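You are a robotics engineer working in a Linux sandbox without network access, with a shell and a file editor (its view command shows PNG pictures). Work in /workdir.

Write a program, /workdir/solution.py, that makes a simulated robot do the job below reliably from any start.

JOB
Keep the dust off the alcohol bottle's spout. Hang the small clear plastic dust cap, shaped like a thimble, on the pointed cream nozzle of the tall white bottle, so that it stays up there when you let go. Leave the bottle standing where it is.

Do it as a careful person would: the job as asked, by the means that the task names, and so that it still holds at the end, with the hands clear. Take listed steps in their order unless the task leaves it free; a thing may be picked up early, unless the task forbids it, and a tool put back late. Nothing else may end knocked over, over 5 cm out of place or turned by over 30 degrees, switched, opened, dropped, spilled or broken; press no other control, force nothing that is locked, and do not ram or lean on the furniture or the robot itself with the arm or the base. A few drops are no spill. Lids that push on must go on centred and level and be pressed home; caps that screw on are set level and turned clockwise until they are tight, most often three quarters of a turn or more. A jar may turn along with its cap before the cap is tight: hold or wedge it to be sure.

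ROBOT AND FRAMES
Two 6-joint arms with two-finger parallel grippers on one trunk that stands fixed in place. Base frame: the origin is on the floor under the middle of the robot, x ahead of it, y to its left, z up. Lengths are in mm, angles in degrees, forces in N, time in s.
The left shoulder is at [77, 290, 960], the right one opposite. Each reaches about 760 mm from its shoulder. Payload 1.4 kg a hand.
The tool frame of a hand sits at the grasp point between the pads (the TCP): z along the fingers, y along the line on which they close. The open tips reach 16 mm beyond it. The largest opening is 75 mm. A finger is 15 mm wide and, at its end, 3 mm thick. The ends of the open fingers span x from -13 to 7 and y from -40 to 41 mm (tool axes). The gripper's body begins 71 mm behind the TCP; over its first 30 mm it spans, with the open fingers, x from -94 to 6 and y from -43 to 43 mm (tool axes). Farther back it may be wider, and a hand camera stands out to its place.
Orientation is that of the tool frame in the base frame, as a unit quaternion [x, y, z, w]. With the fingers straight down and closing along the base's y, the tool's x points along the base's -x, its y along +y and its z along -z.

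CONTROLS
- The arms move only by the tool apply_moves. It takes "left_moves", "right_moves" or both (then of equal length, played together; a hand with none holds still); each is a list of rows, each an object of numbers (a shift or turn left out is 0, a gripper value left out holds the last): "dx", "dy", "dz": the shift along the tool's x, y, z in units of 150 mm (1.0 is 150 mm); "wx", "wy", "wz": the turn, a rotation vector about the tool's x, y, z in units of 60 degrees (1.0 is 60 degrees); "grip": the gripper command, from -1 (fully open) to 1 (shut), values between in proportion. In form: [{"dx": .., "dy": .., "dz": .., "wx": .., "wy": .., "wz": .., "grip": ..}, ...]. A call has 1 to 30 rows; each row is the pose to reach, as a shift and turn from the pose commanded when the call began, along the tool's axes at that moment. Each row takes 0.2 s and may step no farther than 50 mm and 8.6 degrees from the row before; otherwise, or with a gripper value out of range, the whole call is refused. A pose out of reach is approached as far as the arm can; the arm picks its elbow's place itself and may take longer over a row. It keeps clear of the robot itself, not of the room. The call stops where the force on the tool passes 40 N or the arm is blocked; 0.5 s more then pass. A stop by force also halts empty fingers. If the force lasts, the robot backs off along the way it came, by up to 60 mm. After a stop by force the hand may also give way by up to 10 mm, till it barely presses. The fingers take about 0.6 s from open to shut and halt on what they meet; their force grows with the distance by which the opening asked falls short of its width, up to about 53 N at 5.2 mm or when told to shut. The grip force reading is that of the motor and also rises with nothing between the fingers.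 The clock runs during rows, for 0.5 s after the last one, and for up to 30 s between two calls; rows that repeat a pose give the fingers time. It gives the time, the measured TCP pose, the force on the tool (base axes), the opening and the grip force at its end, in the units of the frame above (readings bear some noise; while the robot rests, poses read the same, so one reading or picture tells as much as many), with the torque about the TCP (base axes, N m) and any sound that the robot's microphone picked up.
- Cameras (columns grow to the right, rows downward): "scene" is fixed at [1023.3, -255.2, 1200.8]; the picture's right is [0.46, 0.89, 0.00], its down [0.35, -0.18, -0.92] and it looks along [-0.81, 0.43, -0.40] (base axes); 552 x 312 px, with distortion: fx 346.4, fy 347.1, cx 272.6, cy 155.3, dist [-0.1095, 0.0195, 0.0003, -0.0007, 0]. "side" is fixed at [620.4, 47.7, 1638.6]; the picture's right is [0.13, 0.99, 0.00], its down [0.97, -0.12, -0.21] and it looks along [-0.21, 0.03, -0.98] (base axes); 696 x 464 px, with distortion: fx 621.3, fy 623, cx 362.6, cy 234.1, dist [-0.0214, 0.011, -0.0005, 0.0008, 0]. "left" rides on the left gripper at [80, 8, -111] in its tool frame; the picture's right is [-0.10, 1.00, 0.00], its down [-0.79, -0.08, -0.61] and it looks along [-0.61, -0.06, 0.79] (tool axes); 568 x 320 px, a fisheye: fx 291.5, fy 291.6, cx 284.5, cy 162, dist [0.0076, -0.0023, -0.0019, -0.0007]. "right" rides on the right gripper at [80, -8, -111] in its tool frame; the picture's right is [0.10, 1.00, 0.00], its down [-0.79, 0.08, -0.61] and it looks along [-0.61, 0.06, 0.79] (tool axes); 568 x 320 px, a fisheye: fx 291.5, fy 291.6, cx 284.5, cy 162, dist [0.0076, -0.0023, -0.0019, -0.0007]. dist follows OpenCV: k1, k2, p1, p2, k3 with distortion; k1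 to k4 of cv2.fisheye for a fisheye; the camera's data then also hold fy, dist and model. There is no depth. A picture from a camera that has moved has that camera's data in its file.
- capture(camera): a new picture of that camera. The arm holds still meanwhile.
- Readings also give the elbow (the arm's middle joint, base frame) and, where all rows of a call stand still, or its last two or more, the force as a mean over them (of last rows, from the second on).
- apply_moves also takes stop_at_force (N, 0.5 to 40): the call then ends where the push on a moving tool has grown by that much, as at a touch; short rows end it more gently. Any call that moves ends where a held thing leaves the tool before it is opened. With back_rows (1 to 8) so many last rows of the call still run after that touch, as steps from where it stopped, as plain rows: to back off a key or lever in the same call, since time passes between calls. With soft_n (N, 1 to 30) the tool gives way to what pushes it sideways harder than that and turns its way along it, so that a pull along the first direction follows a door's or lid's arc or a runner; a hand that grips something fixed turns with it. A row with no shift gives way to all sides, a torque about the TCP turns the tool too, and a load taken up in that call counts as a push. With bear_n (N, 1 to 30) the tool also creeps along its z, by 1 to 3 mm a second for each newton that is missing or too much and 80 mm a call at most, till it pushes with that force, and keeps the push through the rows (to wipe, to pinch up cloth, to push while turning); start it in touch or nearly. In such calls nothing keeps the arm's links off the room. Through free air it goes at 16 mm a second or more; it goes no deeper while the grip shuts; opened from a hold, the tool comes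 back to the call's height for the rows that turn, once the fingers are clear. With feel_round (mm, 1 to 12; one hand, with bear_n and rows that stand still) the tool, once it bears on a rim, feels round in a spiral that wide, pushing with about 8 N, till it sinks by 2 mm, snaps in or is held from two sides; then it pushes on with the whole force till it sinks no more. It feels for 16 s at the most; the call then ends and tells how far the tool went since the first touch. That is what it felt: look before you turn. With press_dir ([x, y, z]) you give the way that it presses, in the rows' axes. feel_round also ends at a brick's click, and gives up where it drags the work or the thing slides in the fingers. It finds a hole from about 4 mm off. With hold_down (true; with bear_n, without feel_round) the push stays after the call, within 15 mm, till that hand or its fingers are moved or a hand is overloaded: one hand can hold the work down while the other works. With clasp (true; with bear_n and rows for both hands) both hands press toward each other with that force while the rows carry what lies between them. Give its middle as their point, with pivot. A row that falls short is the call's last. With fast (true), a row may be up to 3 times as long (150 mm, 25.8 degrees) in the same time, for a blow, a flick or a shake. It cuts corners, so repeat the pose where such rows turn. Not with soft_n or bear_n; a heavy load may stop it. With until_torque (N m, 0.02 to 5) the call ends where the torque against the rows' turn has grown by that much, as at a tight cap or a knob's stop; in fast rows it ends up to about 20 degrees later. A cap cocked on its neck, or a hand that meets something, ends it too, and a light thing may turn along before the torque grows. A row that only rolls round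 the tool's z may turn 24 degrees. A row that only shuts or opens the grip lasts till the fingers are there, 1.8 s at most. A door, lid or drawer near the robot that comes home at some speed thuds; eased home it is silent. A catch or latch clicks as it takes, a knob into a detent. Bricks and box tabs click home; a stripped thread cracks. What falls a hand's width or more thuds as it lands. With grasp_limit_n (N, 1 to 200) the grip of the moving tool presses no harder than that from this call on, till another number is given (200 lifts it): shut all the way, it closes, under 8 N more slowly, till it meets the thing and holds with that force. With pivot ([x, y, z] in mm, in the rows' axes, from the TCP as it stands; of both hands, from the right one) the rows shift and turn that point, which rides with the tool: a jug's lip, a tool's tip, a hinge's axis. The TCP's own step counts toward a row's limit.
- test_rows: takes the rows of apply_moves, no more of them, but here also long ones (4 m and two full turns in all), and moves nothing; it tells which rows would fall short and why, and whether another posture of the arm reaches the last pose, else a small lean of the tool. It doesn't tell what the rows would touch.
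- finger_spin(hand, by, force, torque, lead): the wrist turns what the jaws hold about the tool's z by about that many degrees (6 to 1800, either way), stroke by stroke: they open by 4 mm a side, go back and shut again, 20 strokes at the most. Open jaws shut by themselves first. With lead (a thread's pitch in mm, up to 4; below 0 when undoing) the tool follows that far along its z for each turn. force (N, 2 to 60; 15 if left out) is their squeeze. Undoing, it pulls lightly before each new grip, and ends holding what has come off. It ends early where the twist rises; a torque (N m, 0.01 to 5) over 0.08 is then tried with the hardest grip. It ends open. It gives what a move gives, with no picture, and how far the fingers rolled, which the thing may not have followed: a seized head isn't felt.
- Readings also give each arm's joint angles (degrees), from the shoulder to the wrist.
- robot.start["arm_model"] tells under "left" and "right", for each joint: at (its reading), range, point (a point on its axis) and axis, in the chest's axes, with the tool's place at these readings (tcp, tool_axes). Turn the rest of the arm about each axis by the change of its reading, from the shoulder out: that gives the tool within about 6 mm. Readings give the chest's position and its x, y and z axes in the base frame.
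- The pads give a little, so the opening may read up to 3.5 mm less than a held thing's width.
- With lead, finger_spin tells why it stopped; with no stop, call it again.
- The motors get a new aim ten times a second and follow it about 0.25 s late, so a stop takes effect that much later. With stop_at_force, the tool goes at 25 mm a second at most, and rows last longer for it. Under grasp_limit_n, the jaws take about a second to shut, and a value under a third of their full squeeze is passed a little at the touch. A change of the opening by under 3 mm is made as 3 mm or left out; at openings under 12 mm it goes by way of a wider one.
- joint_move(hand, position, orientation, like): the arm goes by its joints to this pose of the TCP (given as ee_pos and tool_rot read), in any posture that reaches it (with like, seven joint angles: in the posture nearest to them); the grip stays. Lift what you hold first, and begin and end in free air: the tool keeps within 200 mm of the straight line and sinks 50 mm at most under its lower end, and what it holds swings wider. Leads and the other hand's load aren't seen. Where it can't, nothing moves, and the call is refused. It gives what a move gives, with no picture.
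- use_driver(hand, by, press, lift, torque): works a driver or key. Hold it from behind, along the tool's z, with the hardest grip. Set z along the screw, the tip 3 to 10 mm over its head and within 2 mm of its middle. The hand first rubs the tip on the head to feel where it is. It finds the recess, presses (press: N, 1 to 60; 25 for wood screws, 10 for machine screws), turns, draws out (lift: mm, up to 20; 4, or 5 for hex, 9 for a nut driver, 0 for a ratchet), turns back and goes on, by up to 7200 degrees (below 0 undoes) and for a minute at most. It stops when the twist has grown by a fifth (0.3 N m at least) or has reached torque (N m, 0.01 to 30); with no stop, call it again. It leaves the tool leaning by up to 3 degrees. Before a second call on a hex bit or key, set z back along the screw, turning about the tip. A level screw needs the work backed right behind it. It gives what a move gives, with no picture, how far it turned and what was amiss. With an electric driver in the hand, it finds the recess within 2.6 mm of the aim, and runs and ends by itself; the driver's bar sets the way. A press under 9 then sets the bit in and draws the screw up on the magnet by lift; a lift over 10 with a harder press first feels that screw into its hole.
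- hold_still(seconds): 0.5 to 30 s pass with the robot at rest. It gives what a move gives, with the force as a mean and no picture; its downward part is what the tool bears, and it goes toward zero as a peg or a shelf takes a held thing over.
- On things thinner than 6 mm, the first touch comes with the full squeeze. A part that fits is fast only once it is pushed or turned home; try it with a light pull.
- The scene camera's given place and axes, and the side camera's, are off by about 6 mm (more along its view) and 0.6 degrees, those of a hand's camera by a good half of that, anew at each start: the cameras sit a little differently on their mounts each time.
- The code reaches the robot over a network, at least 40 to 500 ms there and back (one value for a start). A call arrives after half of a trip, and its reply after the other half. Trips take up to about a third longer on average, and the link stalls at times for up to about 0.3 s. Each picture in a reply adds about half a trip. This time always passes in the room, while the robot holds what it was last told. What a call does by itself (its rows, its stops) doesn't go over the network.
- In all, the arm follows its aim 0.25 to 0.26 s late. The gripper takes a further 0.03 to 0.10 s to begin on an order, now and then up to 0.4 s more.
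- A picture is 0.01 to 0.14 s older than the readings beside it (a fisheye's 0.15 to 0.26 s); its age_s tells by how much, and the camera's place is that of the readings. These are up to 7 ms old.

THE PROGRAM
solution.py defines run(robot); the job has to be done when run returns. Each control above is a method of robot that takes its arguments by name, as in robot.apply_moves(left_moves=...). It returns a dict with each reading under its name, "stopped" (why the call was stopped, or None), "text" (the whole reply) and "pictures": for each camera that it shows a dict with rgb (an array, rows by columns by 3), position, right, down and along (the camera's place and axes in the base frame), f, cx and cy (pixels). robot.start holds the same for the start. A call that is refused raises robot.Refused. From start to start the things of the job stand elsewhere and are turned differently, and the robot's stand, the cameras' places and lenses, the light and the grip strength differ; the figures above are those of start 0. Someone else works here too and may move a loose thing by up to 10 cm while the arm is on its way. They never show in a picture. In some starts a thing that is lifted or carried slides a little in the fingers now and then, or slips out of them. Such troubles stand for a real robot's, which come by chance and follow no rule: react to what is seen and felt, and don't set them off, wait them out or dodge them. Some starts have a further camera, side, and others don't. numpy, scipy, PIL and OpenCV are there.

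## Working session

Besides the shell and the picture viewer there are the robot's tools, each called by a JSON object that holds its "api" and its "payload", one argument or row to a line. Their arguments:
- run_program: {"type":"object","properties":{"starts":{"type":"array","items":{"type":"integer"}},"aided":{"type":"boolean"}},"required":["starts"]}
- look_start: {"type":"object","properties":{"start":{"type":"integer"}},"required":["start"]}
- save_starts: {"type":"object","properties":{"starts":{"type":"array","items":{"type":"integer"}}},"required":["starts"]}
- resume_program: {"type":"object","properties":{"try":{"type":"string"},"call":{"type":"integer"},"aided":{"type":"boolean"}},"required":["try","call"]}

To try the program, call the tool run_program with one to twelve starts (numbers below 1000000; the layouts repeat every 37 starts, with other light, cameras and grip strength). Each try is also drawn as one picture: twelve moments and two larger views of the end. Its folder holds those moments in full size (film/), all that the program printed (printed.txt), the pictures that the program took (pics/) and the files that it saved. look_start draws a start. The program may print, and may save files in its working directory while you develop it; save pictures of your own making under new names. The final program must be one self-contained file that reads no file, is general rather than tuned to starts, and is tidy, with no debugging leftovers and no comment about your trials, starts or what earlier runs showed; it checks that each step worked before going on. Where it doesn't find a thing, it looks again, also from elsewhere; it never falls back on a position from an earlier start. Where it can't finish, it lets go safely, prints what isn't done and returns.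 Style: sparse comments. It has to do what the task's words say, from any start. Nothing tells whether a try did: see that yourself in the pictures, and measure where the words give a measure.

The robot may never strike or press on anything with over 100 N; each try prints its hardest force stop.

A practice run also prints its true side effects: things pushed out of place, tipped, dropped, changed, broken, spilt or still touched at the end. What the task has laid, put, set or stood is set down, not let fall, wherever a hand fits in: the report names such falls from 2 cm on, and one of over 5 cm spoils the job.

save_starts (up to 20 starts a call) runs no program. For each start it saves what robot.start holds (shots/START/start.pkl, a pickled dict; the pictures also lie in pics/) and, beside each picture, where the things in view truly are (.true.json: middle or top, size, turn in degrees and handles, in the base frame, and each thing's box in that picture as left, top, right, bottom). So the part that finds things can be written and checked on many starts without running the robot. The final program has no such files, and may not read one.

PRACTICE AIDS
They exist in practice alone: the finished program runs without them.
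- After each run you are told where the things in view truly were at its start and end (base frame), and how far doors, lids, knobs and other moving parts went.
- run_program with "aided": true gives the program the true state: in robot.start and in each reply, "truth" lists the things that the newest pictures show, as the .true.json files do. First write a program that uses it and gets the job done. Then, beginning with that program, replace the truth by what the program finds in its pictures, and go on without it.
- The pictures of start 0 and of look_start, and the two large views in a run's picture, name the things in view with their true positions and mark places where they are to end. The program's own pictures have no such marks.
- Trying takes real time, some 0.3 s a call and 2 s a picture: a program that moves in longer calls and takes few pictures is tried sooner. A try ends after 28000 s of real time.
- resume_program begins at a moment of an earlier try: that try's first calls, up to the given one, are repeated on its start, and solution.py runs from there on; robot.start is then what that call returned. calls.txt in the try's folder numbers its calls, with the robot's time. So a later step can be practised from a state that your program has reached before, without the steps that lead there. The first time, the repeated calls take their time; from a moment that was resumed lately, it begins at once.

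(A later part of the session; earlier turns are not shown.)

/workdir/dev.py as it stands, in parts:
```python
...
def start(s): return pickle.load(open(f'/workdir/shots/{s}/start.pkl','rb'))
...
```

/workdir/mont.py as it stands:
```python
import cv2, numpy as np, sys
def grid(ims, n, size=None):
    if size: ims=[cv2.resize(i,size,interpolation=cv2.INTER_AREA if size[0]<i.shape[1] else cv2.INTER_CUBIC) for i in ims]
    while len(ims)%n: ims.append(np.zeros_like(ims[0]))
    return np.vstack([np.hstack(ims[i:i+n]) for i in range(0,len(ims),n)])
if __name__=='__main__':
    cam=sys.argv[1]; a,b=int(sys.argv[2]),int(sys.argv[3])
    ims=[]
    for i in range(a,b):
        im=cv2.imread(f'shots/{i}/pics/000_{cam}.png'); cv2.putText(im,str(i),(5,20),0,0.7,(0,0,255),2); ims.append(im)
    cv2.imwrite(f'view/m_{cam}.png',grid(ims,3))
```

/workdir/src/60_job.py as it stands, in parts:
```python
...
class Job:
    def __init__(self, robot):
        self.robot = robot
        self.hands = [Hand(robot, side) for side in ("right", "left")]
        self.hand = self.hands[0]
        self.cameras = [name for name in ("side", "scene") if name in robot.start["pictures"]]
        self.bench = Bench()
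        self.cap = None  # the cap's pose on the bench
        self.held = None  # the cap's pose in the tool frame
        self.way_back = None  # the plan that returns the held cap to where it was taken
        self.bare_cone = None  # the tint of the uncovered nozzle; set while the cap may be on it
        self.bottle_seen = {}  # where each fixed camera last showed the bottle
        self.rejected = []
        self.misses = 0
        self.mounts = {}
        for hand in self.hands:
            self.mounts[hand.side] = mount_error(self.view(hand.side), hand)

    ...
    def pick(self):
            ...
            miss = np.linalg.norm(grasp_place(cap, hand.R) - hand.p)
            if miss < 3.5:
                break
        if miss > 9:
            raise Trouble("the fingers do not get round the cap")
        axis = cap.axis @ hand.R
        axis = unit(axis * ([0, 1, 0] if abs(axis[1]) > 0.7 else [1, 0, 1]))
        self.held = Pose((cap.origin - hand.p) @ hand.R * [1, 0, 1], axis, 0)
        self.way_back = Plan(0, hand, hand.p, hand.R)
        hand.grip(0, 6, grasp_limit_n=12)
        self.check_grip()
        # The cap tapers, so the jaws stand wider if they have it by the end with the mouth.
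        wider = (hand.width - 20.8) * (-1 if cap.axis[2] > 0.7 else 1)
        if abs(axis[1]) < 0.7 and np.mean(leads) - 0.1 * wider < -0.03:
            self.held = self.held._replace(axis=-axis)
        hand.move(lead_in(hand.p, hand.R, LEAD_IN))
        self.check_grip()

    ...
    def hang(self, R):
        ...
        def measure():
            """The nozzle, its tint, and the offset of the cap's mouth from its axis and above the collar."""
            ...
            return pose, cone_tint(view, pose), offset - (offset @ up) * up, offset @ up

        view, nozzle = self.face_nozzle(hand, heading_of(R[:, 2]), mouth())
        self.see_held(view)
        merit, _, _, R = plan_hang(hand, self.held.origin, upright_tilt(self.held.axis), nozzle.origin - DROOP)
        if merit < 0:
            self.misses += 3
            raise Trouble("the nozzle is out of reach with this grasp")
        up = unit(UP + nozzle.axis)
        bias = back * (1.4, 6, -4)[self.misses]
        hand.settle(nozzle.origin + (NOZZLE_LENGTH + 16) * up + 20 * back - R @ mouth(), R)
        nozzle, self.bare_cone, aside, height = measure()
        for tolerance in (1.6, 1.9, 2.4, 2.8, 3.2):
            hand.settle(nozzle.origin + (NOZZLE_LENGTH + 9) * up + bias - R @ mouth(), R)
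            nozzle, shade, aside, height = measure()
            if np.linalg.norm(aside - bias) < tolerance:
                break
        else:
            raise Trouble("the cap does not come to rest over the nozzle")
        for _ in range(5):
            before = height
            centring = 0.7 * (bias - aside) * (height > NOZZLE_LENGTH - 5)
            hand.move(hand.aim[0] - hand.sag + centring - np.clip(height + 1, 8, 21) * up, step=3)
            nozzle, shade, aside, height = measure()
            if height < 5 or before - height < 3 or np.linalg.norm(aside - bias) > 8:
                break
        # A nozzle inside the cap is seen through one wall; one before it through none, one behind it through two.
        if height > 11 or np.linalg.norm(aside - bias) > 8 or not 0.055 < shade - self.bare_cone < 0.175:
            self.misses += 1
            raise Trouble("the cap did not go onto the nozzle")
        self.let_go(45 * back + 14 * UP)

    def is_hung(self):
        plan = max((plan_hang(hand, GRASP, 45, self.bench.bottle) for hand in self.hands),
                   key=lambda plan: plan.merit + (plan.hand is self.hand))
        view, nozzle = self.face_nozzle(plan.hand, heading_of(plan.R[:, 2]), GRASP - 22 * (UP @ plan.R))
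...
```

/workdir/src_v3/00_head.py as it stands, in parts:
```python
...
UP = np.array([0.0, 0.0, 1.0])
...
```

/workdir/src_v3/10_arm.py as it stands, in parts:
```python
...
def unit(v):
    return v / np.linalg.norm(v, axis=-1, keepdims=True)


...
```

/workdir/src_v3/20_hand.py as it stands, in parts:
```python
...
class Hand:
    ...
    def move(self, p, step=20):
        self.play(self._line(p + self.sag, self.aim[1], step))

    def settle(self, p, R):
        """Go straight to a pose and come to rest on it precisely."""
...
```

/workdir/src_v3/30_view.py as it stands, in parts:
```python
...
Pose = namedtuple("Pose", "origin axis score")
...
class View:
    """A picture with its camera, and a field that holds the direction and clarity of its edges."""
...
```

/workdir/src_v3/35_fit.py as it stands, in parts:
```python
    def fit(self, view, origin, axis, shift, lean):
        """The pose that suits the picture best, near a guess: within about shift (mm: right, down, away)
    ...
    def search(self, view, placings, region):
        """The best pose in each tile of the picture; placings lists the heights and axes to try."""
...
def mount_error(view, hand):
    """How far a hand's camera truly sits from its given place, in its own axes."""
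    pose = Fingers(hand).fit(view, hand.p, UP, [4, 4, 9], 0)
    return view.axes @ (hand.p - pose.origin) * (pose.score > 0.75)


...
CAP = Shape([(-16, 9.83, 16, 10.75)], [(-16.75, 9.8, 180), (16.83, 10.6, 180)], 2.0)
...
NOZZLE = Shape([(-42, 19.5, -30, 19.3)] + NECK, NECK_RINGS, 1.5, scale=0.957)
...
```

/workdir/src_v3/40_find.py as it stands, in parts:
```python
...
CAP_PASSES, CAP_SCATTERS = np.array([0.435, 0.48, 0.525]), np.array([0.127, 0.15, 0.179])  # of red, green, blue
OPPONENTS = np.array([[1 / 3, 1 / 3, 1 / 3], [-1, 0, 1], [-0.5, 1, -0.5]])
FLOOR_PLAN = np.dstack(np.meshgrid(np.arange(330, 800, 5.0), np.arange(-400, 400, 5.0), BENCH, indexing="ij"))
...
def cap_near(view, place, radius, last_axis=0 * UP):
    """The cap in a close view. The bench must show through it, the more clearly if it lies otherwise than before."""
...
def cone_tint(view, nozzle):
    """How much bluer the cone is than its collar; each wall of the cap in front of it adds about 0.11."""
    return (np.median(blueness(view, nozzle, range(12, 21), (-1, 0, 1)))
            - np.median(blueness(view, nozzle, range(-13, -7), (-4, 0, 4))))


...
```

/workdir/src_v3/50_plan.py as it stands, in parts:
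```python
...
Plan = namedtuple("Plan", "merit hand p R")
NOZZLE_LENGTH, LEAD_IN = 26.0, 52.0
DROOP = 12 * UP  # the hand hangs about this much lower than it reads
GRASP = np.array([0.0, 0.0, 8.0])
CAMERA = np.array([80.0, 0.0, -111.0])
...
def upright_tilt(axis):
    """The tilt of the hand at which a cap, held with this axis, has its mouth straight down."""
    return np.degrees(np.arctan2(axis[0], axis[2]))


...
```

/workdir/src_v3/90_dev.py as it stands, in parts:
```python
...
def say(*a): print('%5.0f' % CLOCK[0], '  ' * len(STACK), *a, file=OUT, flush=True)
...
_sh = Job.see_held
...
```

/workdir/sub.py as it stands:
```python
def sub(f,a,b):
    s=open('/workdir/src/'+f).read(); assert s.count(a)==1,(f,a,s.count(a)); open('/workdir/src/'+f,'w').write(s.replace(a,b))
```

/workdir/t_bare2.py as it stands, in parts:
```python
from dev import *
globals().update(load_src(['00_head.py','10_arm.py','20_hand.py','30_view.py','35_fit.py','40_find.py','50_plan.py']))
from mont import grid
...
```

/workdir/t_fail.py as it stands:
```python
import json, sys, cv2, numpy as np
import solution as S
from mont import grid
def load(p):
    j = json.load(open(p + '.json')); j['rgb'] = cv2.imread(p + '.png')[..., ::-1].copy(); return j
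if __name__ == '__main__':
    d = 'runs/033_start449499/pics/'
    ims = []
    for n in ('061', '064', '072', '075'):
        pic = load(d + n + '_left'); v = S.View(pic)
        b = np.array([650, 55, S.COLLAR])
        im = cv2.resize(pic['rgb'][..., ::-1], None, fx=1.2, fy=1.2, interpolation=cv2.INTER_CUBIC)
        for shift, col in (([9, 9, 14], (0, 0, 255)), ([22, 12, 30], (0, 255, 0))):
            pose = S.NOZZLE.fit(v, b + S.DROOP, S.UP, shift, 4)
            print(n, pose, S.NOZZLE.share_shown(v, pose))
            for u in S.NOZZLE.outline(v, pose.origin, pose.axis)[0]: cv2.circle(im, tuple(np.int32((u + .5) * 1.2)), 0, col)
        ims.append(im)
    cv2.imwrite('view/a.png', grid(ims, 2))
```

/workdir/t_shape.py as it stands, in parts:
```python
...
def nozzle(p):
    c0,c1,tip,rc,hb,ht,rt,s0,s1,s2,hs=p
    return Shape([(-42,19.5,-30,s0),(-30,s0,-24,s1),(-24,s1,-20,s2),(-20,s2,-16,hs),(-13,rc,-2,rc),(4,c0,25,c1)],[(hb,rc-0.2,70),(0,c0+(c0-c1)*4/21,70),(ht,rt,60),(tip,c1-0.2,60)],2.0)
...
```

```bash
cd /workdir && export OMP_NUM_THREADS=1 && cat > t_replay.py <<'E'
import sys, glob, pickle, types, numpy as np, cv2, solution as S
from scipy.spatial.transform import Rotation
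from t_fail import load
from mont import grid
np.set_printoptions(precision=1, suppress=True, linewidth=200)
L = pickle.load(open('runs/037_start471573/log.pkl', 'rb'))
e = [e for e in L if e['cam'] == 'left' and e['pose'].get('left_ee_pos')][-1]
R0 = Rotation.from_quat(e['pose']['left_tool_rot']).as_matrix(); v = S.View(e['pic'])
CP, CA = (v.origin - e['pose']['left_ee_pos']) @ R0, v.axes @ R0
def pose(v):
    R = v.axes.T @ CA; return v.origin - R @ CP, R
d = sys.argv[1]
v = S.View(load(d + '/pics/002_left')); p, R = pose(v)
m = S.mount_error(v, types.SimpleNamespace(p=p, R=R, width=75.0)); print('mount', m)
def get(n):
    v = S.View(load(f'{d}/pics/{n}_left')); p, R = pose(v); v.origin += m @ v.axes; return v, p, R
names = [f.split('/')[-1][:3] for f in sorted(glob.glob(d + '/pics/*_left.png'))][2:]
print(names)
v, p, R = get(names[0]); cap = S.cap_near(v, p + 52 * R[:, 2] * [1, 1, 0] - 60 * S.UP, 120, -S.UP); print(names[0], cap)
k = 1
while True:
    v, p, R = get(names[k])
    if p[2] > 820: break
    cap = S.CAP.fit(v, cap.origin, cap.axis, [5, 5, 1.5], 4); held = S.Pose((cap.origin - p) @ R * [1, 0, 1], S.unit(cap.axis @ R * [1, 0, 1]), 0); print(names[k], p, cap.origin, (cap.origin - p) @ R, cap.axis.round(2).tolist(), '%.2f' % cap.score); k += 1
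job = types.SimpleNamespace(check_grip=lambda: 0, held=held); noz = None; ims = []
for n in names[k:k + 13]:
    v, p, R = get(n); job.hand = types.SimpleNamespace(p=p, R=R); S._sh(job, v); h = job.held
    b = np.array([float(sys.argv[2]), float(sys.argv[3]), S.COLLAR + 12])
    noz = max((S.NOZZLE.fit(v, b, S.UP, sh, 4) for sh in ([9, 9, 14], [22, 12, 30])), key=S.score_of)
    mouth = p + R @ (h.origin + 17 * h.axis); ahead = S.unit((mouth - v.origin) * [1, 1, 0])
    print(n, p, 'held', h.origin, 'tilt %.1f %.2f' % (S.upright_tilt(h.axis), h.score), 'noz', noz.origin, 'lean %.1f %.2f' % (np.degrees(noz.axis @ ahead), noz.score), 'mouth-tip ahead %.1f up %.1f' % ((mouth - noz.origin - 26 * noz.axis) @ ahead, (mouth - noz.origin)[2] - 26), 'tip from cam %.1f' % ((noz.origin + 26 * noz.axis - v.origin) @ ahead))
E
python t_replay.py runs/036_start471573 536 100; python t_replay.py runs/037_start471573 536 100
```

```text
    0  mount_error = [-2.2  0.  -3.6]
mount [-2.2  0.  -3.6]
['046', '052', '054', '058', '062', '066', '069', '071', '073', '077', '080', '084', '086', '089', '091', '098']
    0    caps_in = Pose([537.8 -99.8 787.9] [0.07, -0.06, -1.0] 1.72) Pose([605.5  17.1 758.7] [0.01, 1.0, -0.05] 0.69) Pose([565.   16.3 768.7] [-0.01, 1.0, -0.06] 0.66)
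    0  cap_near = Pose([537.8 -99.8 787.9] [0.07, -0.06, -1.0] 1.72)
046 Pose(origin=array([537.8, -99.8, 787.9]), axis=array([ 0.1, -0.1, -1. ]), score=np.float64(1.7170112264612616))
052 [519.4 -85.6 818.9] [537.6 -99.8 787.2] [ 8.6  0.2 38.2] [0.06, -0.06, -1.0] 1.11
054 [532.  -94.3 794. ] [ 536.7 -100.3  785.6] [ 1.3 -1.8 11.1] [0.05, -0.05, -1.0] 1.03
058 [502.8 -70.4 841. ] held [ 1.2  0.2 11. ] tilt 44.2 0.85 noz [589.7  67.7 856.7] lean 1.1 0.19 mouth-tip ahead 33.4 up -66.9 tip from cam 114.5
062 [475.8 157.8 957.3] held [ 2.6  0.4 12. ] tilt 44.2 0.64 noz [538.6 101.4 881.1] lean -0.5 0.86 mouth-tip ahead -74.5 up 22.7 tip from cam 218.1
066 [514.9 110.3 951.3] held [ 1.3  0.4 11.1] tilt 44.2 0.55 noz [536.4  97.3 879. ] lean -2.4 0.93 mouth-tip ahead -17.2 up 20.3 tip from cam 161.8
069 [528.7 100.6 940.5] held [ 1.   0.4 10.9] tilt 44.2 0.52 noz [535.5  97.5 878. ] lean -3.0 0.92 mouth-tip ahead 0.6 up 11.0 tip from cam 144.0
071 [530.9  98.7 930.7] held [ 2.4  0.4 11.8] tilt 44.2 0.52 noz [535.9  96.2 876.9] lean -1.7 0.91 mouth-tip ahead 2.1 up 0.7 tip from cam 143.2
073 [543.2  92.2 931.3] held [ 2.3  0.3 11.8] tilt 44.2 0.59 noz [546.8  90.3 878. ] lean 4.8 0.85 mouth-tip ahead 3.1 up 1.0 tip from cam 145.9
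077 [543.8  91.1 982.9] held [ 2.4  0.2 11.9] tilt 44.2 0.64 noz [524.3  75.8 920.1] lean -5.2 0.22 mouth-tip ahead 19.9 up 9.6 tip from cam 124.5
080 [476.1 154.  951.4] held [ 2.3  0.5 11.8] tilt 44.2 0.64 noz [538.5 100.7 881.1] lean -1.5 0.79 mouth-tip ahead -72.2 up 17.1 tip from cam 216.0
084 [512.7 110.1 951. ] held [ 1.1  0.4 11. ] tilt 44.2 0.55 noz [535.   98.2 880.3] lean -0.9 0.93 mouth-tip ahead -17.9 up 19.0 tip from cam 162.8
086 [522.9 102.6 941.7] held [ 0.9  0.4 10.9] tilt 44.2 0.53 noz [535.9  97.  878.5] lean -2.5 0.97 mouth-tip ahead -6.1 up 11.8 tip from cam 151.0
089 [524.7 101.8 926.8] held [ 2.6  0.4 12. ] tilt 44.2 0.56 noz [535.   97.2 877.1] lean -1.8 0.87 mouth-tip ahead -3.7 up -3.6 tip from cam 148.7
091 [523.9 101.5 905.8] held [ 3.2  0.3 12.4] tilt 44.2 0.61 noz [532.2  97.8 877.2] lean 0.9 0.89 mouth-tip ahead -2.9 up -25.5 tip from cam 147.8
098 [475.1 155.1 948.5] held [ 3.2  0.3 12.4] tilt 44.2 0.61 noz [542.1  98.3 879.1] lean -0.8 0.81 mouth-tip ahead -78.4 up 15.1 tip from cam 221.8
    0  mount_error = [-2.2  0.  -3.6]
mount [-2.2  0.  -3.6]
['043', '046', '048', '052', '056', '059', '061', '064', '066', '073']
    0    caps_in = Pose([ 540.1 -101.3  788.1] [0.07, -0.06, -1.0] 1.70) Pose([568.1  17.1 767.4] [-0.01, 1.0, -0.05] 0.70) Pose([608.6  17.7 757.9] [-0.01, 1.0, -0.06] 0.70)
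    0  cap_near = Pose([ 540.1 -101.3  788.1] [0.07, -0.06, -1.0] 1.70)
043 Pose(origin=array([ 540.1, -101.3,  788.1]), axis=array([ 0.1, -0.1, -1. ]), score=np.float64(1.6993818835296421))
046 [521.2 -86.2 816.6] [ 539.7 -101.1  786.6] [ 7.  -0.1 37.6] [0.09, -0.08, -0.99] 1.07
048 [533.7 -97.  795.4] [ 537.8 -102.5  785.4] [ 3.  -1.7 11.6] [0.05, -0.05, -1.0] 1.05
052 [504.3 -71.3 840.9] held [ 3.   0.1 11.6] tilt 44.2 0.86 noz [592.4  67.2 857.1] lean 2.6 0.20 mouth-tip ahead 30.9 up -69.2 tip from cam 115.9
056 [473.7 158.5 953.2] held [ 2.9  0.4 11.6] tilt 44.2 0.80 noz [538.6 100.8 881.2] lean -1.0 0.83 mouth-tip ahead -77.1 up 18.6 tip from cam 220.3
059 [515.8 110.3 950.2] held [ 2.7  0.4 11.5] tilt 44.2 0.63 noz [535.6  98.  879.8] lean -1.7 0.92 mouth-tip ahead -16.4 up 17.3 tip from cam 160.3
061 [528.4  99.7 942.2] held [ 2.8  0.3 11.5] tilt 44.2 0.62 noz [534.8  97.5 878.6] lean -3.3 0.93 mouth-tip ahead 0.5 up 10.4 tip from cam 143.3
064 [528.2  99.9 928.9] held [ 2.9  0.3 11.6] tilt 44.2 0.65 noz [534.7  97.6 877.1] lean -2.3 0.87 mouth-tip ahead 0.3 up -1.4 tip from cam 143.9
066 [528.1  99.5 907.2] held [ 3.   0.3 11.6] tilt 44.2 0.64 noz [533.5  97.4 876.4] lean -0.5 0.89 mouth-tip ahead 0.5 up -22.5 tip from cam 143.7
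073 [478.6 153.9 955. ] held [ 9.8  4.3 14.8] tilt 53.8 0.56 noz [540.7  99.4 879.9] lean -1.7 0.86 mouth-tip ahead -77.8 up 15.0 tip from cam 216.3
```

```bash
cd /workdir && export OMP_NUM_THREADS=1 && cat > t_cmp.py <<'E'
import cv2, numpy as np
from mont import grid
ims = []
for d, ns in (('036', ['058', '062', '069', '071', '073']), ('037', ['052', '056', '061', '064', '066'])):
    for n in ns:
        im = cv2.imread(f'runs/{d}_start471573/pics/{n}_left.png')
        im = cv2.resize(im[30:170, 235:325][::-1, ::-1], None, fx=3.6, fy=3.6, interpolation=cv2.INTER_CUBIC); cv2.putText(im, d + ' ' + n, (5, 20), 0, 0.7, (0, 0, 255), 2); ims.append(im)
cv2.imwrite('view/a.png', grid(ims, 5))
E
python t_cmp.py
```

```text
(no output)
```

View /workdir/view/a.png

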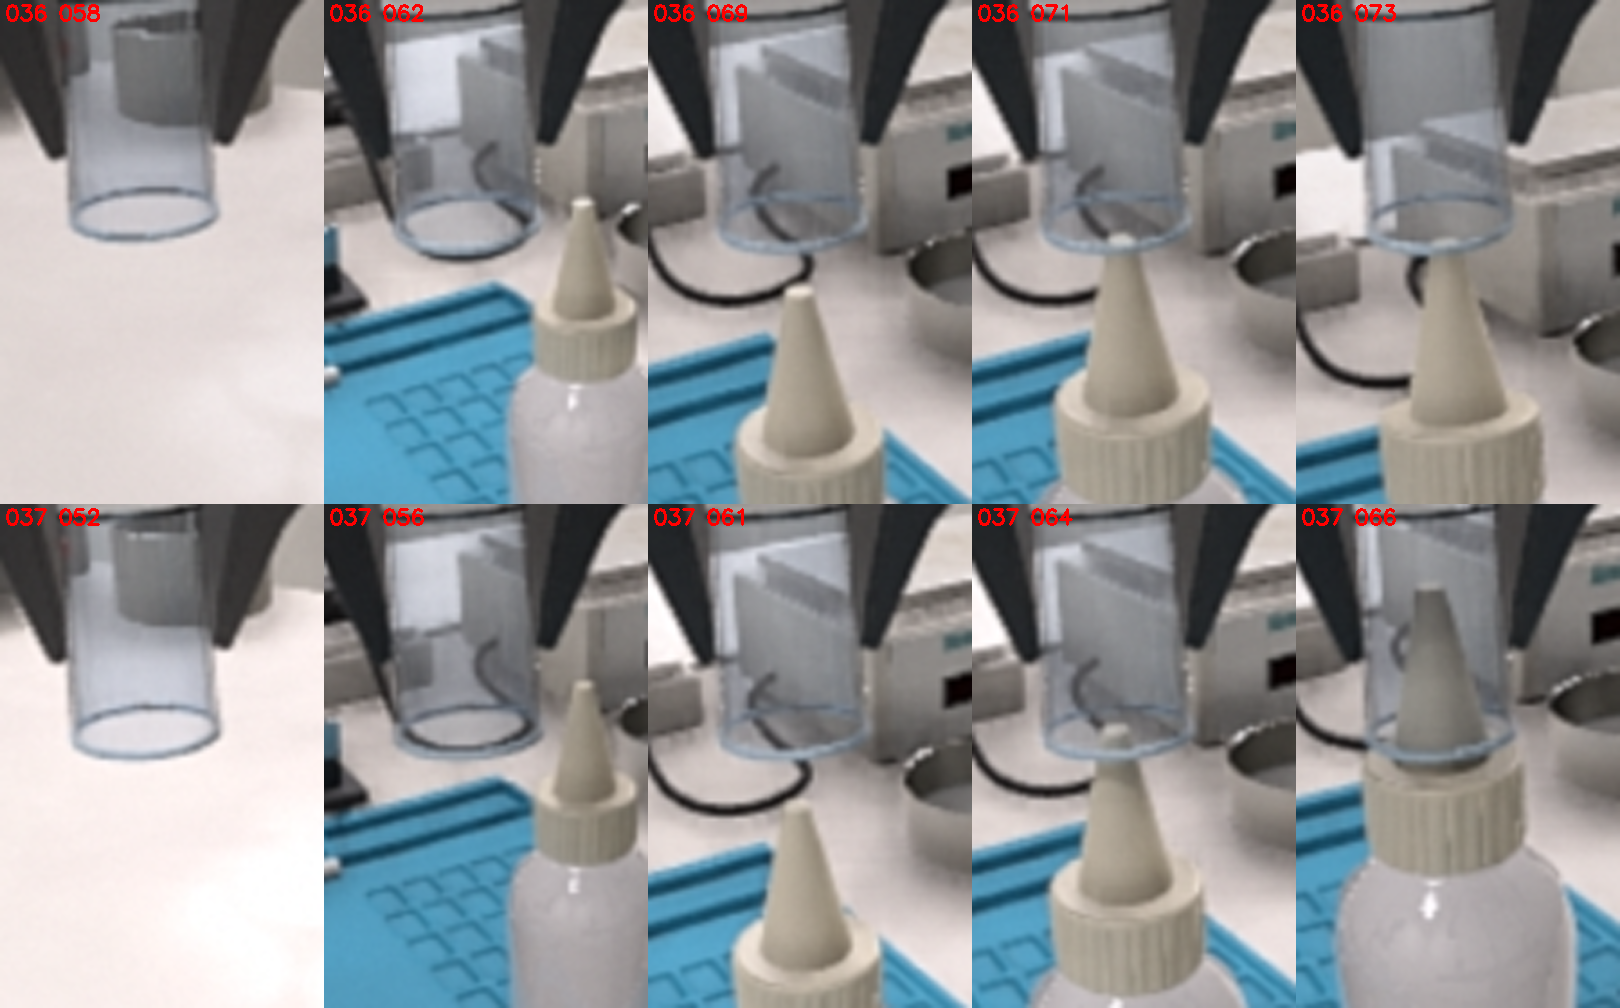

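```bash
cd /workdir && export OMP_NUM_THREADS=1 && cat > t_dep4.py <<'E'
import glob, pickle, re, numpy as np, solution as S
from scipy.spatial.transform import Rotation
np.set_printoptions(precision=1, suppress=True, linewidth=200)
out = []
for f in sorted(glob.glob('runs/02[3-9]*/log.pkl') + glob.glob('runs/0[3-9]*/log.pkl')):
    L = pickle.load(open(f, 'rb')); rows = []; start = int(re.search(r'start(\d+)', f).group(1)); pick = None
    for i, e in enumerate(L):
        F = dict(e['fits']); cam = e['cam']
        if cam + '_ee_pos' not in e['pose']: continue
        p = np.array(e['pose'][cam + '_ee_pos']); R = Rotation.from_quat(e['pose'][cam + '_tool_rot']).as_matrix()
        if 'track' in F and not rows: pick = dict(p=p, R=R, cap=F['track'][0], true=e['cap'])
        if 'hang' not in e['stack']:
            if rows: break
            continue
        n = F.get('see_nozzle') or F.get('face_nozzle')
        if 'see_held' not in F or not n or not e['cap'] or not e['bot'] or e['cap']['tilt'] < 90: continue
        rows.append(dict(p=p, R=R, n=n[0], c=F['see_held'][0], o=np.array(e['pic']['position']), D=np.array(e['cap']['centre']) - e['bot']['centre'] + [0, 0, 6], tilt=180 - e['cap']['tilt'], cam=cam, face='face_nozzle' in F, width=e['pose'][cam + '_width'], bot=e['bot']['centre']))
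    if len(rows) > 3: out.append(dict(run=f[5:8], start=start, rows=rows, pick=pick))
pickle.dump(out, open('dep4.pkl', 'wb')); print(len(out))
E
python t_dep4.py; cat > t_dep5.py <<'E'
import pickle, numpy as np, solution as S
np.set_printoptions(precision=1, suppress=True, linewidth=220)
out = pickle.load(open('dep4.pkl', 'rb')); T = []
for r in out:
    rows = r['rows']; hov = [k for k, w in enumerate(rows) if w['D'][2] > 47 and np.linalg.norm(w['D'][:2]) < 12]
    if not hov or hov[-1] + 1 >= len(rows): continue
    k = hov[-1]; w, w2 = rows[k], rows[k + 1]
    ahead = S.unit(w['R'][:, 2] * [1, 1, 0])
    n, c = S.Pose(*w['n']), S.Pose(*w['c']); off = c.origin - n.origin
    leans = [np.degrees(x['n'][1] @ ahead) for x in rows[:k + 1]]
    T.append((w['D'] @ ahead, off @ ahead, off[2], w['D'][2], leans[0], np.mean(leans[1:]), np.mean(leans), n.origin[2] - S.COLLAR, np.degrees(c.axis @ ahead), (w2['p'] - w['p']) @ ahead, (w2['p'] - w['p'])[2], (w2['D'] - w['D']) @ ahead, w['tilt'], ((c.origin - w['p']) @ w['R'])[0], ((c.origin - w['p']) @ w['R'])[2], c.score, n.score, r['start'] % 37, int(r['run'])))
T = np.array(T); names = 'true off offz truez lean0 leanh leanm droop clean dpa dpz dDa ttilt hx hz cs ns layout run'.split(); C = dict(zip(names, T.T))
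print(len(T)); print(names)
for t in T[np.argsort(T[:, 0] - T[:, 1])]: print(t)
y = C['true'] - C['off']
def reg(*keys):
    X = np.c_[np.ones(len(y)), *[C[k] for k in keys]]; b = np.linalg.lstsq(X, y, rcond=None)[0]; print(keys, b.round(2).tolist(), 'sd %.2f' % (y - X @ b).std())
reg(); reg('lean0'); reg('leanh'); reg('leanm'); reg('droop'); reg('leanm', 'droop'); reg('leanm', 'hx'); reg('leanm', 'hx', 'hz'); reg('leanm', 'clean', 'hx'); reg('leanm', 'ns')
print('descent ahead: read', C['dpa'].mean(), C['dpa'].std(), 'true', C['dDa'].mean(), C['dDa'].std())
pickle.dump(C, open('dep5.pkl', 'wb'))
E
python t_dep5.py
```

```text
55
55
['true', 'off', 'offz', 'truez', 'lean0', 'leanh', 'leanm', 'droop', 'clean', 'dpa', 'dpz', 'dDa', 'ttilt', 'hx', 'hz', 'cs', 'ns', 'layout', 'run']
[  0.    4.5  49.5  54.    6.6   3.4   4.5   2.   -0.5   0.8 -12.2   1.2   1.    3.1  11.3   0.8   0.8  34.   30. ]
[ -3.9  -0.5  48.3  50.    3.    3.1   3.1  -7.6   2.4   0.3 -10.2   0.    2.    2.   11.4   0.9   0.7  23.   35. ]
[ -2.6   0.4  49.4  51.    4.9   5.7   5.4  -5.8   0.2   0.2 -12.3  -0.5   3.    1.1  11.4   0.9   0.9  15.   29. ]
[ -4.8  -1.8  50.7  53.    3.6   2.5   2.9  -9.2   0.3   0.5 -12.1   1.3   4.    5.2  12.4   1.    0.8  23.   35. ]
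[  0.4   3.2  48.7  52.    6.3   2.1   3.5  -7.5  -1.1  -0.3 -10.8   0.    2.    3.5  11.4   0.9   0.8  23.   32. ]
[ -1.9   0.8  51.3  53.    5.4   6.5   6.1  -8.6   0.5   1.  -10.4   1.3   6.    3.2  12.    0.8   0.8  24.   29. ]
[-4.8 -2.5 51.5 53.   2.   1.2  1.5 -9.4  2.8 -0.3 -9.6  0.   2.   0.8 11.   0.9  0.8 23.  35. ]
[ -2.2   0.1  48.9  51.    3.3   2.6   2.8  -7.5  -0.9  -0.4 -10.7  -0.4   2.    2.   11.6   0.9   0.8  23.   28. ]
[  0.    2.3  49.6  52.    3.7   2.6   2.9   4.7  -1.2  -0.8 -15.2   0.    1.    1.9  12.4   0.8   0.9  16.   25. ]
[ -3.   -0.7  51.2  54.    3.3   3.5   3.4  -0.5  -0.7   0.5 -11.4   0.    1.    1.4  12.2   0.7   0.9   4.   25. ]
[ -0.9   0.6  52.7  56.   -1.7  -0.5  -0.9   6.9  -0.9   1.9 -11.3   1.9   3.    3.1  10.9   0.8   0.8  32.   32. ]
[ -0.6   0.7  49.8  53.    2.5   2.    2.1   5.8  -0.1  -0.4 -14.1   0.    2.    2.2  12.8   0.7   0.9   6.   30. ]
[ -2.1  -0.8  51.5  53.    1.6   3.6   2.9   0.3   0.4  -0.3 -18.3   0.    3.    2.4  11.5   0.8   0.7  18.   27. ]
[  0.4   1.6  52.2  55.    4.5   4.8   4.7  -4.5   0.1  -0.6 -14.3  -0.9   2.    3.7  11.6   0.7   0.9  15.   25. ]
[  0.6   1.5  51.9  54.    3.5   3.    3.1   2.5  -1.2  -0.2 -13.7   0.    1.    2.7  11.9   0.7   0.9   2.   23. ]
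[ -1.5  -0.9  50.4  52.    0.4   1.8   1.3  -0.3   0.2   0.7 -12.1   0.9   3.    2.1  12.5   0.8   0.9  25.   29. ]
[  1.5   2.   50.3  51.    4.8   4.4   4.5  -4.5  -0.3  -1.  -14.   -1.2   3.    1.7  12.2   0.7   0.7   0.   27. ]
[ -1.1  -0.7  54.1  58.   -1.   -2.3  -1.9  16.3   0.4  -0.8 -16.    0.    4.    1.7  10.2   0.9   0.9   3.   32. ]
[ -1.7  -1.5  51.2  54.    0.4  -0.9  -0.5  12.8   3.2   1.  -14.9   0.    1.    4.4  11.2   0.9   0.8  36.   28. ]
[  1.4   1.6  50.4  52.    2.9   3.8   3.6  -2.   -0.6   2.2 -10.9   2.8   2.    5.5  14.9   0.7   0.8  11.   29. ]
[ -0.7  -0.5  52.1  55.   -1.2  -0.4  -0.7   9.    1.2   0.1 -13.2   0.    2.    3.7  10.8   0.9   0.6  19.   29. ]
[  0.7   0.8  50.3  52.    1.3   2.4   2.   -0.2   0.9   1.2 -14.1   1.3  10.    6.8  14.3   0.6   0.8  25.   28. ]
[ -0.6  -0.6  50.4  51.    2.1   1.9   2.   -4.2  -0.2   2.  -14.2   2.2   0.    3.   11.    0.8   0.8  16.   24. ]
[  2.4   2.4  51.8  55.    1.6  -0.9  -0.1  11.   -0.8  -1.8 -18.2  -1.4   4.    4.3  12.1   0.8   0.8  17.   27. ]
[ -1.5  -1.5  51.1  55.    3.4  -0.2   1.   11.3  -0.7   1.5 -10.1   1.9   8.    4.1  12.8   0.7   0.8  27.   35. ]
[-3.2 -3.2 52.5 54.   0.4 -0.5 -0.2  7.   0.5  3.2 -9.4  4.1  1.   2.7 12.4  0.8  0.9 12.  35. ]
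[  0.6   0.3  51.   54.   -0.2  -1.1  -0.8  11.7   0.1   0.  -14.9   0.    6.    4.5  10.6   0.8   0.8  33.   35. ]
[  0.4  -0.   51.5  53.    2.7   3.9   3.5  -0.4  -1.2   0.1 -12.1   0.    1.    2.2  12.5   0.7   0.9   4.   29. ]
[  1.6   1.1  51.6  53.    1.5   1.3   1.4  -1.1   0.8   0.9 -12.8   0.9   4.    2.1  12.9   0.8   0.9  25.   29. ]
[ -4.1  -5.2  51.   52.    1.3   2.1   1.8   2.1  -0.6   0.9 -12.1   2.2   1.    1.   11.9   0.8   0.9  31.   24. ]
[  1.4   0.3  51.4  53.    4.2   2.3   2.9   2.9  -0.6   0.8 -12.    0.8   1.    3.7  12.2   0.6   0.8   2.   32. ]
[  0.8  -0.4  53.   56.   -0.8  -2.1  -1.6  15.7  -1.2   1.2 -11.4   2.2   5.    3.   11.8   0.8   0.9   3.   29. ]
[  3.    1.7  51.4  53.    2.1   0.    0.7   8.6   0.1   0.8 -12.    1.3   3.    4.3  10.9   0.8   0.7  35.   32. ]
[  2.2   1.   53.5  55.    1.3   1.1   1.2   2.5  -0.8   0.8 -13.8   0.    2.    3.3  12.6   0.7   0.9  31.   25. ]
[  2.9   1.5  51.   53.    2.1   2.2   2.2   0.1   0.5   0.4 -12.    0.    4.    3.8  12.4   0.8   0.9  25.   28. ]
[  1.2  -0.2  50.1  50.    4.4   5.3   5.   -7.2  -1.3   2.6 -12.    3.2   1.    1.8  11.9   0.7   0.8   0.   30. ]
[  2.    0.5  55.3  57.    3.2  -0.8   0.5   6.3   2.8  -2.6 -30.4  -3.6   1.    3.3  11.3   0.7   0.8  13.   27. ]
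[  1.3  -0.4  49.9  51.    2.9   0.8   1.5   2.8  -0.9   1.7 -11.3   2.2   5.    3.3  13.7   0.7   0.9  31.   24. ]
[  1.6  -0.2  53.7  58.   -0.3  -2.3  -1.6  17.2  -0.5   1.1 -12.4   0.8   8.    5.1  12.3   0.7   0.8   3.   29. ]
[ -1.4  -3.4  52.7  57.   -3.5 -10.9  -8.4  22.2   3.9   2.3 -13.1   3.6   4.    9.1  14.2   0.8   0.7  10.   28. ]
[  2.2   0.2  51.4  53.    2.3  -0.1   0.7   3.5   0.8  -0.1 -11.7   0.3   2.    3.4  12.4   0.7   0.8  31.   27. ]
[  3.5   1.1  49.5  50.    2.2   0.4   1.    2.9  -1.1   1.4 -10.    1.9   1.    3.   12.    0.7   0.8  31.   29. ]
[ -0.4  -2.9  52.5  56.   -0.6  -1.4  -1.1  11.2   2.9   0.6 -15.3   1.    5.    7.   14.    0.8   0.8  33.   29. ]
[  2.   -0.6  54.2  55.    0.7  -1.4  -0.7   7.6  -0.6   0.  -14.2   0.    3.    5.1  12.2   0.7   0.8  35.   29. ]
[  2.8   0.1  53.3  55.    5.3   0.2   1.9   8.5   1.6  -1.5 -27.1  -1.3   3.    2.1  10.6   0.8   0.8  19.   27. ]
[  2.2  -0.7  53.7  55.   -0.5  -2.1  -1.6  14.5  -0.4   0.6 -14.3   0.9   4.    4.1  12.7   0.7   0.9  18.   35. ]
[  1.9  -1.1  53.2  55.    0.4  -0.3  -0.    9.    2.3   0.6 -10.8   0.9   2.    3.5  10.3   0.8   0.8  19.   28. ]
[  2.2  -0.9  55.5  57.    0.9  -1.1  -0.5   9.2  -0.7   0.4 -13.7   0.    4.    4.5  12.9   0.7   0.8  27.   30. ]
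[  3.5   0.1  55.3  57.   -1.4  -2.3  -2.   16.7  -0.3   1.7 -14.2   1.8   4.    5.5  13.    0.6   0.8   8.   32. ]
[  2.6  -1.2  52.8  54.   -0.5  -1.3  -1.   14.6   0.7   1.1 -12.9   1.3   3.    3.4  12.4   0.7   0.8  18.   35. ]
[  3.5  -0.7  53.3  55.   -0.6  -2.5  -1.8  15.5  -0.3  -0.4 -13.2   0.    4.    4.2  11.8   0.6   0.9   8.   37. ]
[  4.3  -0.4  53.5  54.   -1.1  -2.7  -2.1  14.2  -0.7   0.9 -13.    0.9   5.    5.   10.5   0.7   0.8  18.   35. ]
[  3.9  -1.   53.9  55.   -1.6  -2.8  -2.4  13.1  -0.5   0.3 -14.2   1.3   5.    4.1  12.3   0.6   0.8  18.   35. ]
[  4.7  -0.5  52.8  53.   -0.5  -1.5  -1.2  10.9   0.8   0.5 -11.8   0.3   3.    5.5  12.7   0.5   0.8  21.   25. ]
[  5.6  -0.   52.9  54.   -1.4  -2.6  -2.2  12.8  -0.4   0.8 -13.4   0.9   5.    3.5  11.8   0.6   0.8  18.   34. ]
() [0.61] sd 2.36
('lean0',) [1.67, -0.63] sd 1.88
('leanh',) [0.94, -0.52] sd 1.84
('leanm',) [1.2, -0.6] sd 1.80
('droop',) [-0.34, 0.2] sd 1.76
('leanm', 'droop') [0.27, -0.26, 0.12] sd 1.73
('leanm', 'hx') [0.85, -0.57, 0.09] sd 1.80
('leanm', 'hx', 'hz') [-1.76, -0.59, -0.01, 0.25] sd 1.79
('leanm', 'clean', 'hx') [0.79, -0.61, -0.38, 0.14] sd 1.74
('leanm', 'ns') [-4.46, -0.63, 6.95] sd 1.75
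descent ahead: read 0.5097179758474034 1.0619020365419851 true 0.6999852770722744 1.3002583699792258
```

```bash
cd /workdir && export OMP_NUM_THREADS=1 && rm -rf src_v4 && cp -r src src_v4 && cat sub.py && python - <<'E'
from sub import sub
sub('60_job.py', '''        self.misses = 0
        self.mounts = {}''', '''        self.misses = 0
        self.short = SHORT  # how far short of the nozzle's axis the held cap is aimed
        self.mounts = {}''')
sub('60_job.py', '''        self.way_back = Plan(0, hand, hand.p, hand.R)
''', '''        self.way_back, self.short = Plan(0, hand, hand.p, hand.R), SHORT
''')
sub('60_job.py', '''        up = unit(UP + nozzle.axis)
        bias = back * (1.4, 6, -4)[self.misses]
        hand.settle(nozzle.origin + (NOZZLE_LENGTH + 16) * up + 20 * back - R @ mouth(), R)
        nozzle, self.bare_cone, aside, height = measure()
        for tolerance in (1.6, 1.9, 2.4, 2.8, 3.2):
''', '''        up, bias = unit(UP + nozzle.axis), self.short * back
        hand.settle(nozzle.origin + (NOZZLE_LENGTH + 16) * up + 20 * back - R @ mouth(), R)
        nozzle, self.bare_cone, aside, height = measure()
        up = unit(2 * up + nozzle.axis)
        for tolerance in (1.3, 1.6, 2.0, 2.6, 3.2):
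''')
sub('60_job.py', '''        for _ in range(5):
            before = height
            centring = 0.7 * (bias - aside) * (height > NOZZLE_LENGTH - 5)
            hand.move(hand.aim[0] - hand.sag + centring - np.clip(height + 1, 8, 21) * up, step=3)
''', '''        for stride in (20, 7, 21, 21, 21):  # short at the level of the tip, where the rim may land on it
            before = height
            centring = 0.7 * (bias - aside) * (height > NOZZLE_LENGTH - 5)
            hand.move(hand.aim[0] - hand.sag + centring - min(max(height + 1, 8), stride) * UP, step=3)
''')
sub('60_job.py', '''        # A nozzle inside the cap is seen through one wall; one before it through none, one behind it through two.
        if height > 11 or np.linalg.norm(aside - bias) > 8 or not 0.055 < shade - self.bare_cone < 0.175:
            self.misses += 1
''', '''        # A nozzle inside the cap is seen through one wall; one before it through none, one behind it through two.
        walls = (shade - self.bare_cone) / WALL_TINT
        if height > 11 or np.linalg.norm(aside - bias) > 8 or abs(walls - 1) > 0.52:
            # A tip that the rim rests on shows below the middle of the mouth if that is the near side of the rim.
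            above_tip = height - NOZZLE_LENGTH
            too_far = above_tip > 0.4 * aside @ back if above_tip > -6 else walls < 1
            self.short += 5 if too_far else -5
            self.misses += 1
''')
sub('50_plan.py', '''NOZZLE_LENGTH, LEAD_IN = 26.0, 52.0
''', '''NOZZLE_LENGTH, LEAD_IN = 26.0, 52.0
SHORT = 1.8  # the hand gets about this much farther than the pictures make it seem
''')
sub('40_find.py', '''OPPONENTS = ''', '''WALL_TINT = 0.115
OPPONENTS = ''')
sub('40_find.py', '''each wall of the cap in front of it adds about 0.11."""''', '''each wall of the cap in front of it adds about WALL_TINT."""''')
E
cat > src/98_bias.py <<'E'
_hang = Job.hang
FORCED = {}
def hang(s, R):
    if not FORCED:
        FORCED[1] = 1; s.short = FORCE
    say('short', s.short)
    _hang(s, R)
Job.hang = hang
E
echo "FORCE = -4.5" > src/99_f.py; ./build.sh src/90_dev.py src/98_bias.py src/99_f.py; python -c "
for l in (18, 8, 23, 12): print([l + 37 * k for k in (5001, 7002, 9003)])"
```

```text
def sub(f,a,b):
    s=open('/workdir/src/'+f).read(); assert s.count(a)==1,(f,a,s.count(a)); open('/workdir/src/'+f,'w').write(s.replace(a,b))
1177 solution.py
[185055, 259092, 333129]
[185045, 259082, 333119]
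[185060, 259097, 333134]
[185049, 259086, 333123]
```

{"api": "run_program", "payload": {
  "starts": [185055,185045,185049],
  "aided": true
}}

```text
start 185055: the program ran to its end; ended at 186 s after 91 calls; force stops 0; side effects: none; picture: runs/038_start185055/film.png
truly, at the start (base frame, mm): clear dust cap middle [537.0, -70.0, 761.0], turned -90.0 degrees; alcohol bottle cap middle [542.0, 109.0, 868.0], turned 53.0 degrees; stencil case middle [462.0, 200.0, 754.0], turned -90.0 degrees; grey screwdriver middle [479.0, 293.0, 761.0], turned 125.0 degrees; flux syringe cap middle [479.0, 260.0, 762.0], turned 118.0 degrees; plastic pry pick middle [495.0, 200.0, 753.0], turned -90.0 degrees; alcohol bottle middle [542.0, 109.0, 806.0], turned 53.0 degrees; earpiece speaker middle [504.0, 248.0, 754.0], turned -89.0 degrees; flux syringe middle [512.0, 278.0, 762.0], turned 118.0 degrees; toothbrush middle [475.0, 367.0, 758.0], turned 129.0 degrees; used wick piece middle [501.0, 336.0, 753.0], turned -90.0 degrees; phone battery middle [567.0, 220.0, 760.0], turned -91.0 degrees; opened phone middle [579.0, 218.0, 757.0], turned -91.0 degrees; flex cable middle [583.0, 289.0, 755.0], turned -90.0 degrees; steel spatula middle [558.0, 357.0, 755.0], turned 128.0 degrees; charging board middle [577.0, 314.0, 754.0], turned -90.0 degrees
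truly, at the end (base frame, mm): clear dust cap middle [542.0, 109.0, 879.0], turned -155.0 degrees; alcohol bottle cap middle [542.0, 109.0, 868.0], turned 53.0 degrees; toothbrush middle [475.0, 367.0, 758.0], turned 129.0 degrees; grey screwdriver middle [479.0, 293.0, 761.0], turned 125.0 degrees; flux syringe cap middle [479.0, 260.0, 762.0], turned 118.0 degrees; used wick piece middle [501.0, 336.0, 753.0], turned -90.0 degrees; soldering iron middle [421.0, 555.0, 764.0], turned 180.0 degrees; flux syringe middle [512.0, 278.0, 762.0], turned 118.0 degrees; stencil case middle [462.0, 200.0, 754.0], turned -90.0 degrees; phone main board middle [495.0, 512.0, 773.0], turned -64.0 degrees; earpiece speaker middle [504.0, 248.0, 754.0], turned -89.0 degrees; crumpled tissue middle [550.0, 390.0, 760.0]; board holder middle [510.0, 523.0, 769.0], turned -64.0 degrees; steel spatula middle [558.0, 357.0, 755.0], turned 128.0 degrees; plastic pry pick middle [495.0, 200.0, 753.0], turned -90.0 degrees; soldering iron cord middle [441.0, 445.0, 687.0]
truly, parts that move: ring light thumbscrew turns from 0 (shut) to 360 (open) degrees: -0 at the start, -0 to -0 on the way, -0 at the end; zoom knob turns from 0 (shut) to 270 (open) degrees: 0 at the start, 0 to 0 on the way, 0 at the end; plate temperature dial turns from 0 (shut) to 270 (open) degrees: 0 at the start, 0 to 0 on the way, 0 at the end; preheating plate switch turns from 0 (shut) to 44 (open) degrees: -0 at the start, -0 to -0 on the way, -0 at the end; holder jaw slides from -3 (shut) to 8 (open) mm: -0.1 at the start, -0.1 to -0.1 on the way, -0.1 at the end; tweezers arm turns from 0 (shut) to 3 (open) degrees: -0 at the start, -0 to -0 on the way, -0 at the end
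Setback: the cap is not where it was.
Setback: the cap did not go onto the nozzle.
The cap hangs on the nozzle.

start 185045: the program ran to its end; ended at 181 s after 78 calls; force stops 0; side effects: none; picture: runs/038_start185045/film.png
truly, at the start (base frame, mm): clear dust cap middle [587.0, -70.0, 761.0], turned -90.0 degrees; alcohol bottle cap middle [536.0, 107.0, 868.0], turned 44.0 degrees; alcohol bottle middle [536.0, 107.0, 806.0], turned 44.0 degrees; stencil case middle [512.0, 200.0, 754.0], turned -90.0 degrees; grey screwdriver middle [529.0, 293.0, 761.0], turned 125.0 degrees; flux syringe cap middle [529.0, 260.0, 762.0], turned 118.0 degrees; plastic pry pick middle [545.0, 200.0, 753.0], turned -90.0 degrees; earpiece speaker middle [554.0, 248.0, 754.0], turned -89.0 degrees; flux syringe middle [562.0, 278.0, 762.0], turned 118.0 degrees; toothbrush middle [525.0, 367.0, 758.0], turned 129.0 degrees; used wick piece middle [551.0, 336.0, 753.0], turned -90.0 degrees
truly, at the end (base frame, mm): clear dust cap middle [537.0, 107.0, 879.0], turned -155.0 degrees; alcohol bottle cap middle [536.0, 107.0, 868.0], turned 45.0 degrees; grey screwdriver middle [529.0, 293.0, 761.0], turned 125.0 degrees; toothbrush middle [525.0, 367.0, 758.0], turned 129.0 degrees; solder offcut middle [534.0, 404.0, 753.0], turned -90.0 degrees; flux syringe cap middle [529.0, 260.0, 762.0], turned 118.0 degrees; soldering iron middle [471.0, 555.0, 764.0], turned 180.0 degrees; used wick piece middle [551.0, 336.0, 753.0], turned -90.0 degrees; stencil case middle [512.0, 200.0, 754.0], turned -90.0 degrees; flux syringe middle [562.0, 278.0, 762.0], turned 118.0 degrees; phone main board middle [545.0, 512.0, 773.0], turned -64.0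 degrees; earpiece speaker middle [554.0, 248.0, 754.0], turned -89.0 degrees; zoom knob middle [522.0, 677.0, 997.0], turned to 0.0 degrees (shut 0.0, open 270.0); soldering iron cord middle [491.0, 445.0, 687.0]; board holder middle [560.0, 523.0, 769.0], turned -64.0 degrees; plastic pry pick middle [545.0, 200.0, 753.0], turned -90.0 degrees
truly, parts that move: ring light thumbscrew turns from 0 (shut) to 360 (open) degrees: -0 at the start, -0 to -0 on the way, -0 at the end; zoom knob turns from 0 (shut) to 270 (open) degrees: 0 at the start, 0 to 0 on the way, 0 at the end; plate temperature dial turns from 0 (shut) to 270 (open) degrees: 0 at the start, 0 to 0 on the way, 0 at the end; preheating plate switch turns from 0 (shut) to 44 (open) degrees: -0 at the start, -0 to -0 on the way, -0 at the end
Setback: the cap did not go onto the nozzle.
The cap hangs on the nozzle.

start 185049: the program ran to its end; ended at 206 s after 101 calls; force stops 0; side effects: none; picture: runs/038_start185049/film.png
truly, at the start (base frame, mm): clear dust cap middle [587.0, -20.0, 761.0], turned -90.0 degrees; alcohol bottle cap middle [619.0, 141.0, 868.0], turned 148.0 degrees; stencil case middle [512.0, 250.0, 754.0], turned -90.0 degrees; grey screwdriver middle [529.0, 343.0, 761.0], turned 125.0 degrees; plastic pry pick middle [545.0, 250.0, 753.0], turned -90.0 degrees; flux syringe cap middle [529.0, 310.0, 762.0], turned 118.0 degrees; earpiece speaker middle [554.0, 298.0, 754.0], turned -89.0 degrees; alcohol bottle middle [619.0, 141.0, 806.0], turned 148.0 degrees; flux syringe middle [562.0, 328.0, 762.0], turned 118.0 degrees; toothbrush middle [525.0, 417.0, 758.0], turned 129.0 degrees; phone battery middle [617.0, 270.0, 760.0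], turned -91.0 degrees; opened phone middle [629.0, 268.0, 757.0], turned -91.0 degrees
truly, at the end (base frame, mm): clear dust cap middle [619.0, 140.0, 879.0], turned -166.0 degrees; alcohol bottle cap middle [619.0, 141.0, 868.0], turned 148.0 degrees; grey screwdriver middle [529.0, 343.0, 761.0], turned 125.0 degrees; flux syringe cap middle [529.0, 310.0, 762.0], turned 118.0 degrees; toothbrush middle [525.0, 417.0, 758.0], turned 129.0 degrees; stencil case middle [512.0, 250.0, 754.0], turned -90.0 degrees; used wick piece middle [551.0, 386.0, 753.0], turned -90.0 degrees; flux syringe middle [562.0, 328.0, 762.0], turned 118.0 degrees; earpiece speaker middle [554.0, 298.0, 754.0], turned -89.0 degrees; plastic pry pick middle [545.0, 250.0, 753.0], turned -90.0 degrees; soldering iron middle [471.0, 605.0, 764.0], turned 180.0 degrees; steel spatula middle [608.0, 407.0, 755.0], turned 128.0 degrees; crumpled tissue middle [600.0, 440.0, 760.0]; phone main board middle [545.0, 562.0, 773.0], turned -64.0 degrees; soldering iron cord middle [491.0, 495.0, 687.0]; board holder middle [560.0, 573.0, 769.0], turned -64.0 degrees
truly, parts that move: ring light thumbscrew turns from 0 (shut) to 360 (open) degrees: -0 at the start, -0 to -0 on the way, -0 at the end; plate temperature dial turns from 0 (shut) to 270 (open) degrees: 0 at the start, 0 to 0 on the way, 0 at the end; preheating plate switch turns from 0 (shut) to 44 (open) degrees: -0 at the start, -0 to -0 on the way, -0 at the end; tweezers arm turns from 0 (shut) to 3 (open) degrees: -0 at the start, -0 to -0 on the way, -0 at the end
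Setback: the cap did not go onto the nozzle.
Setback: the cap did not go onto the nozzle.
The cap hangs on the nozzle.
```

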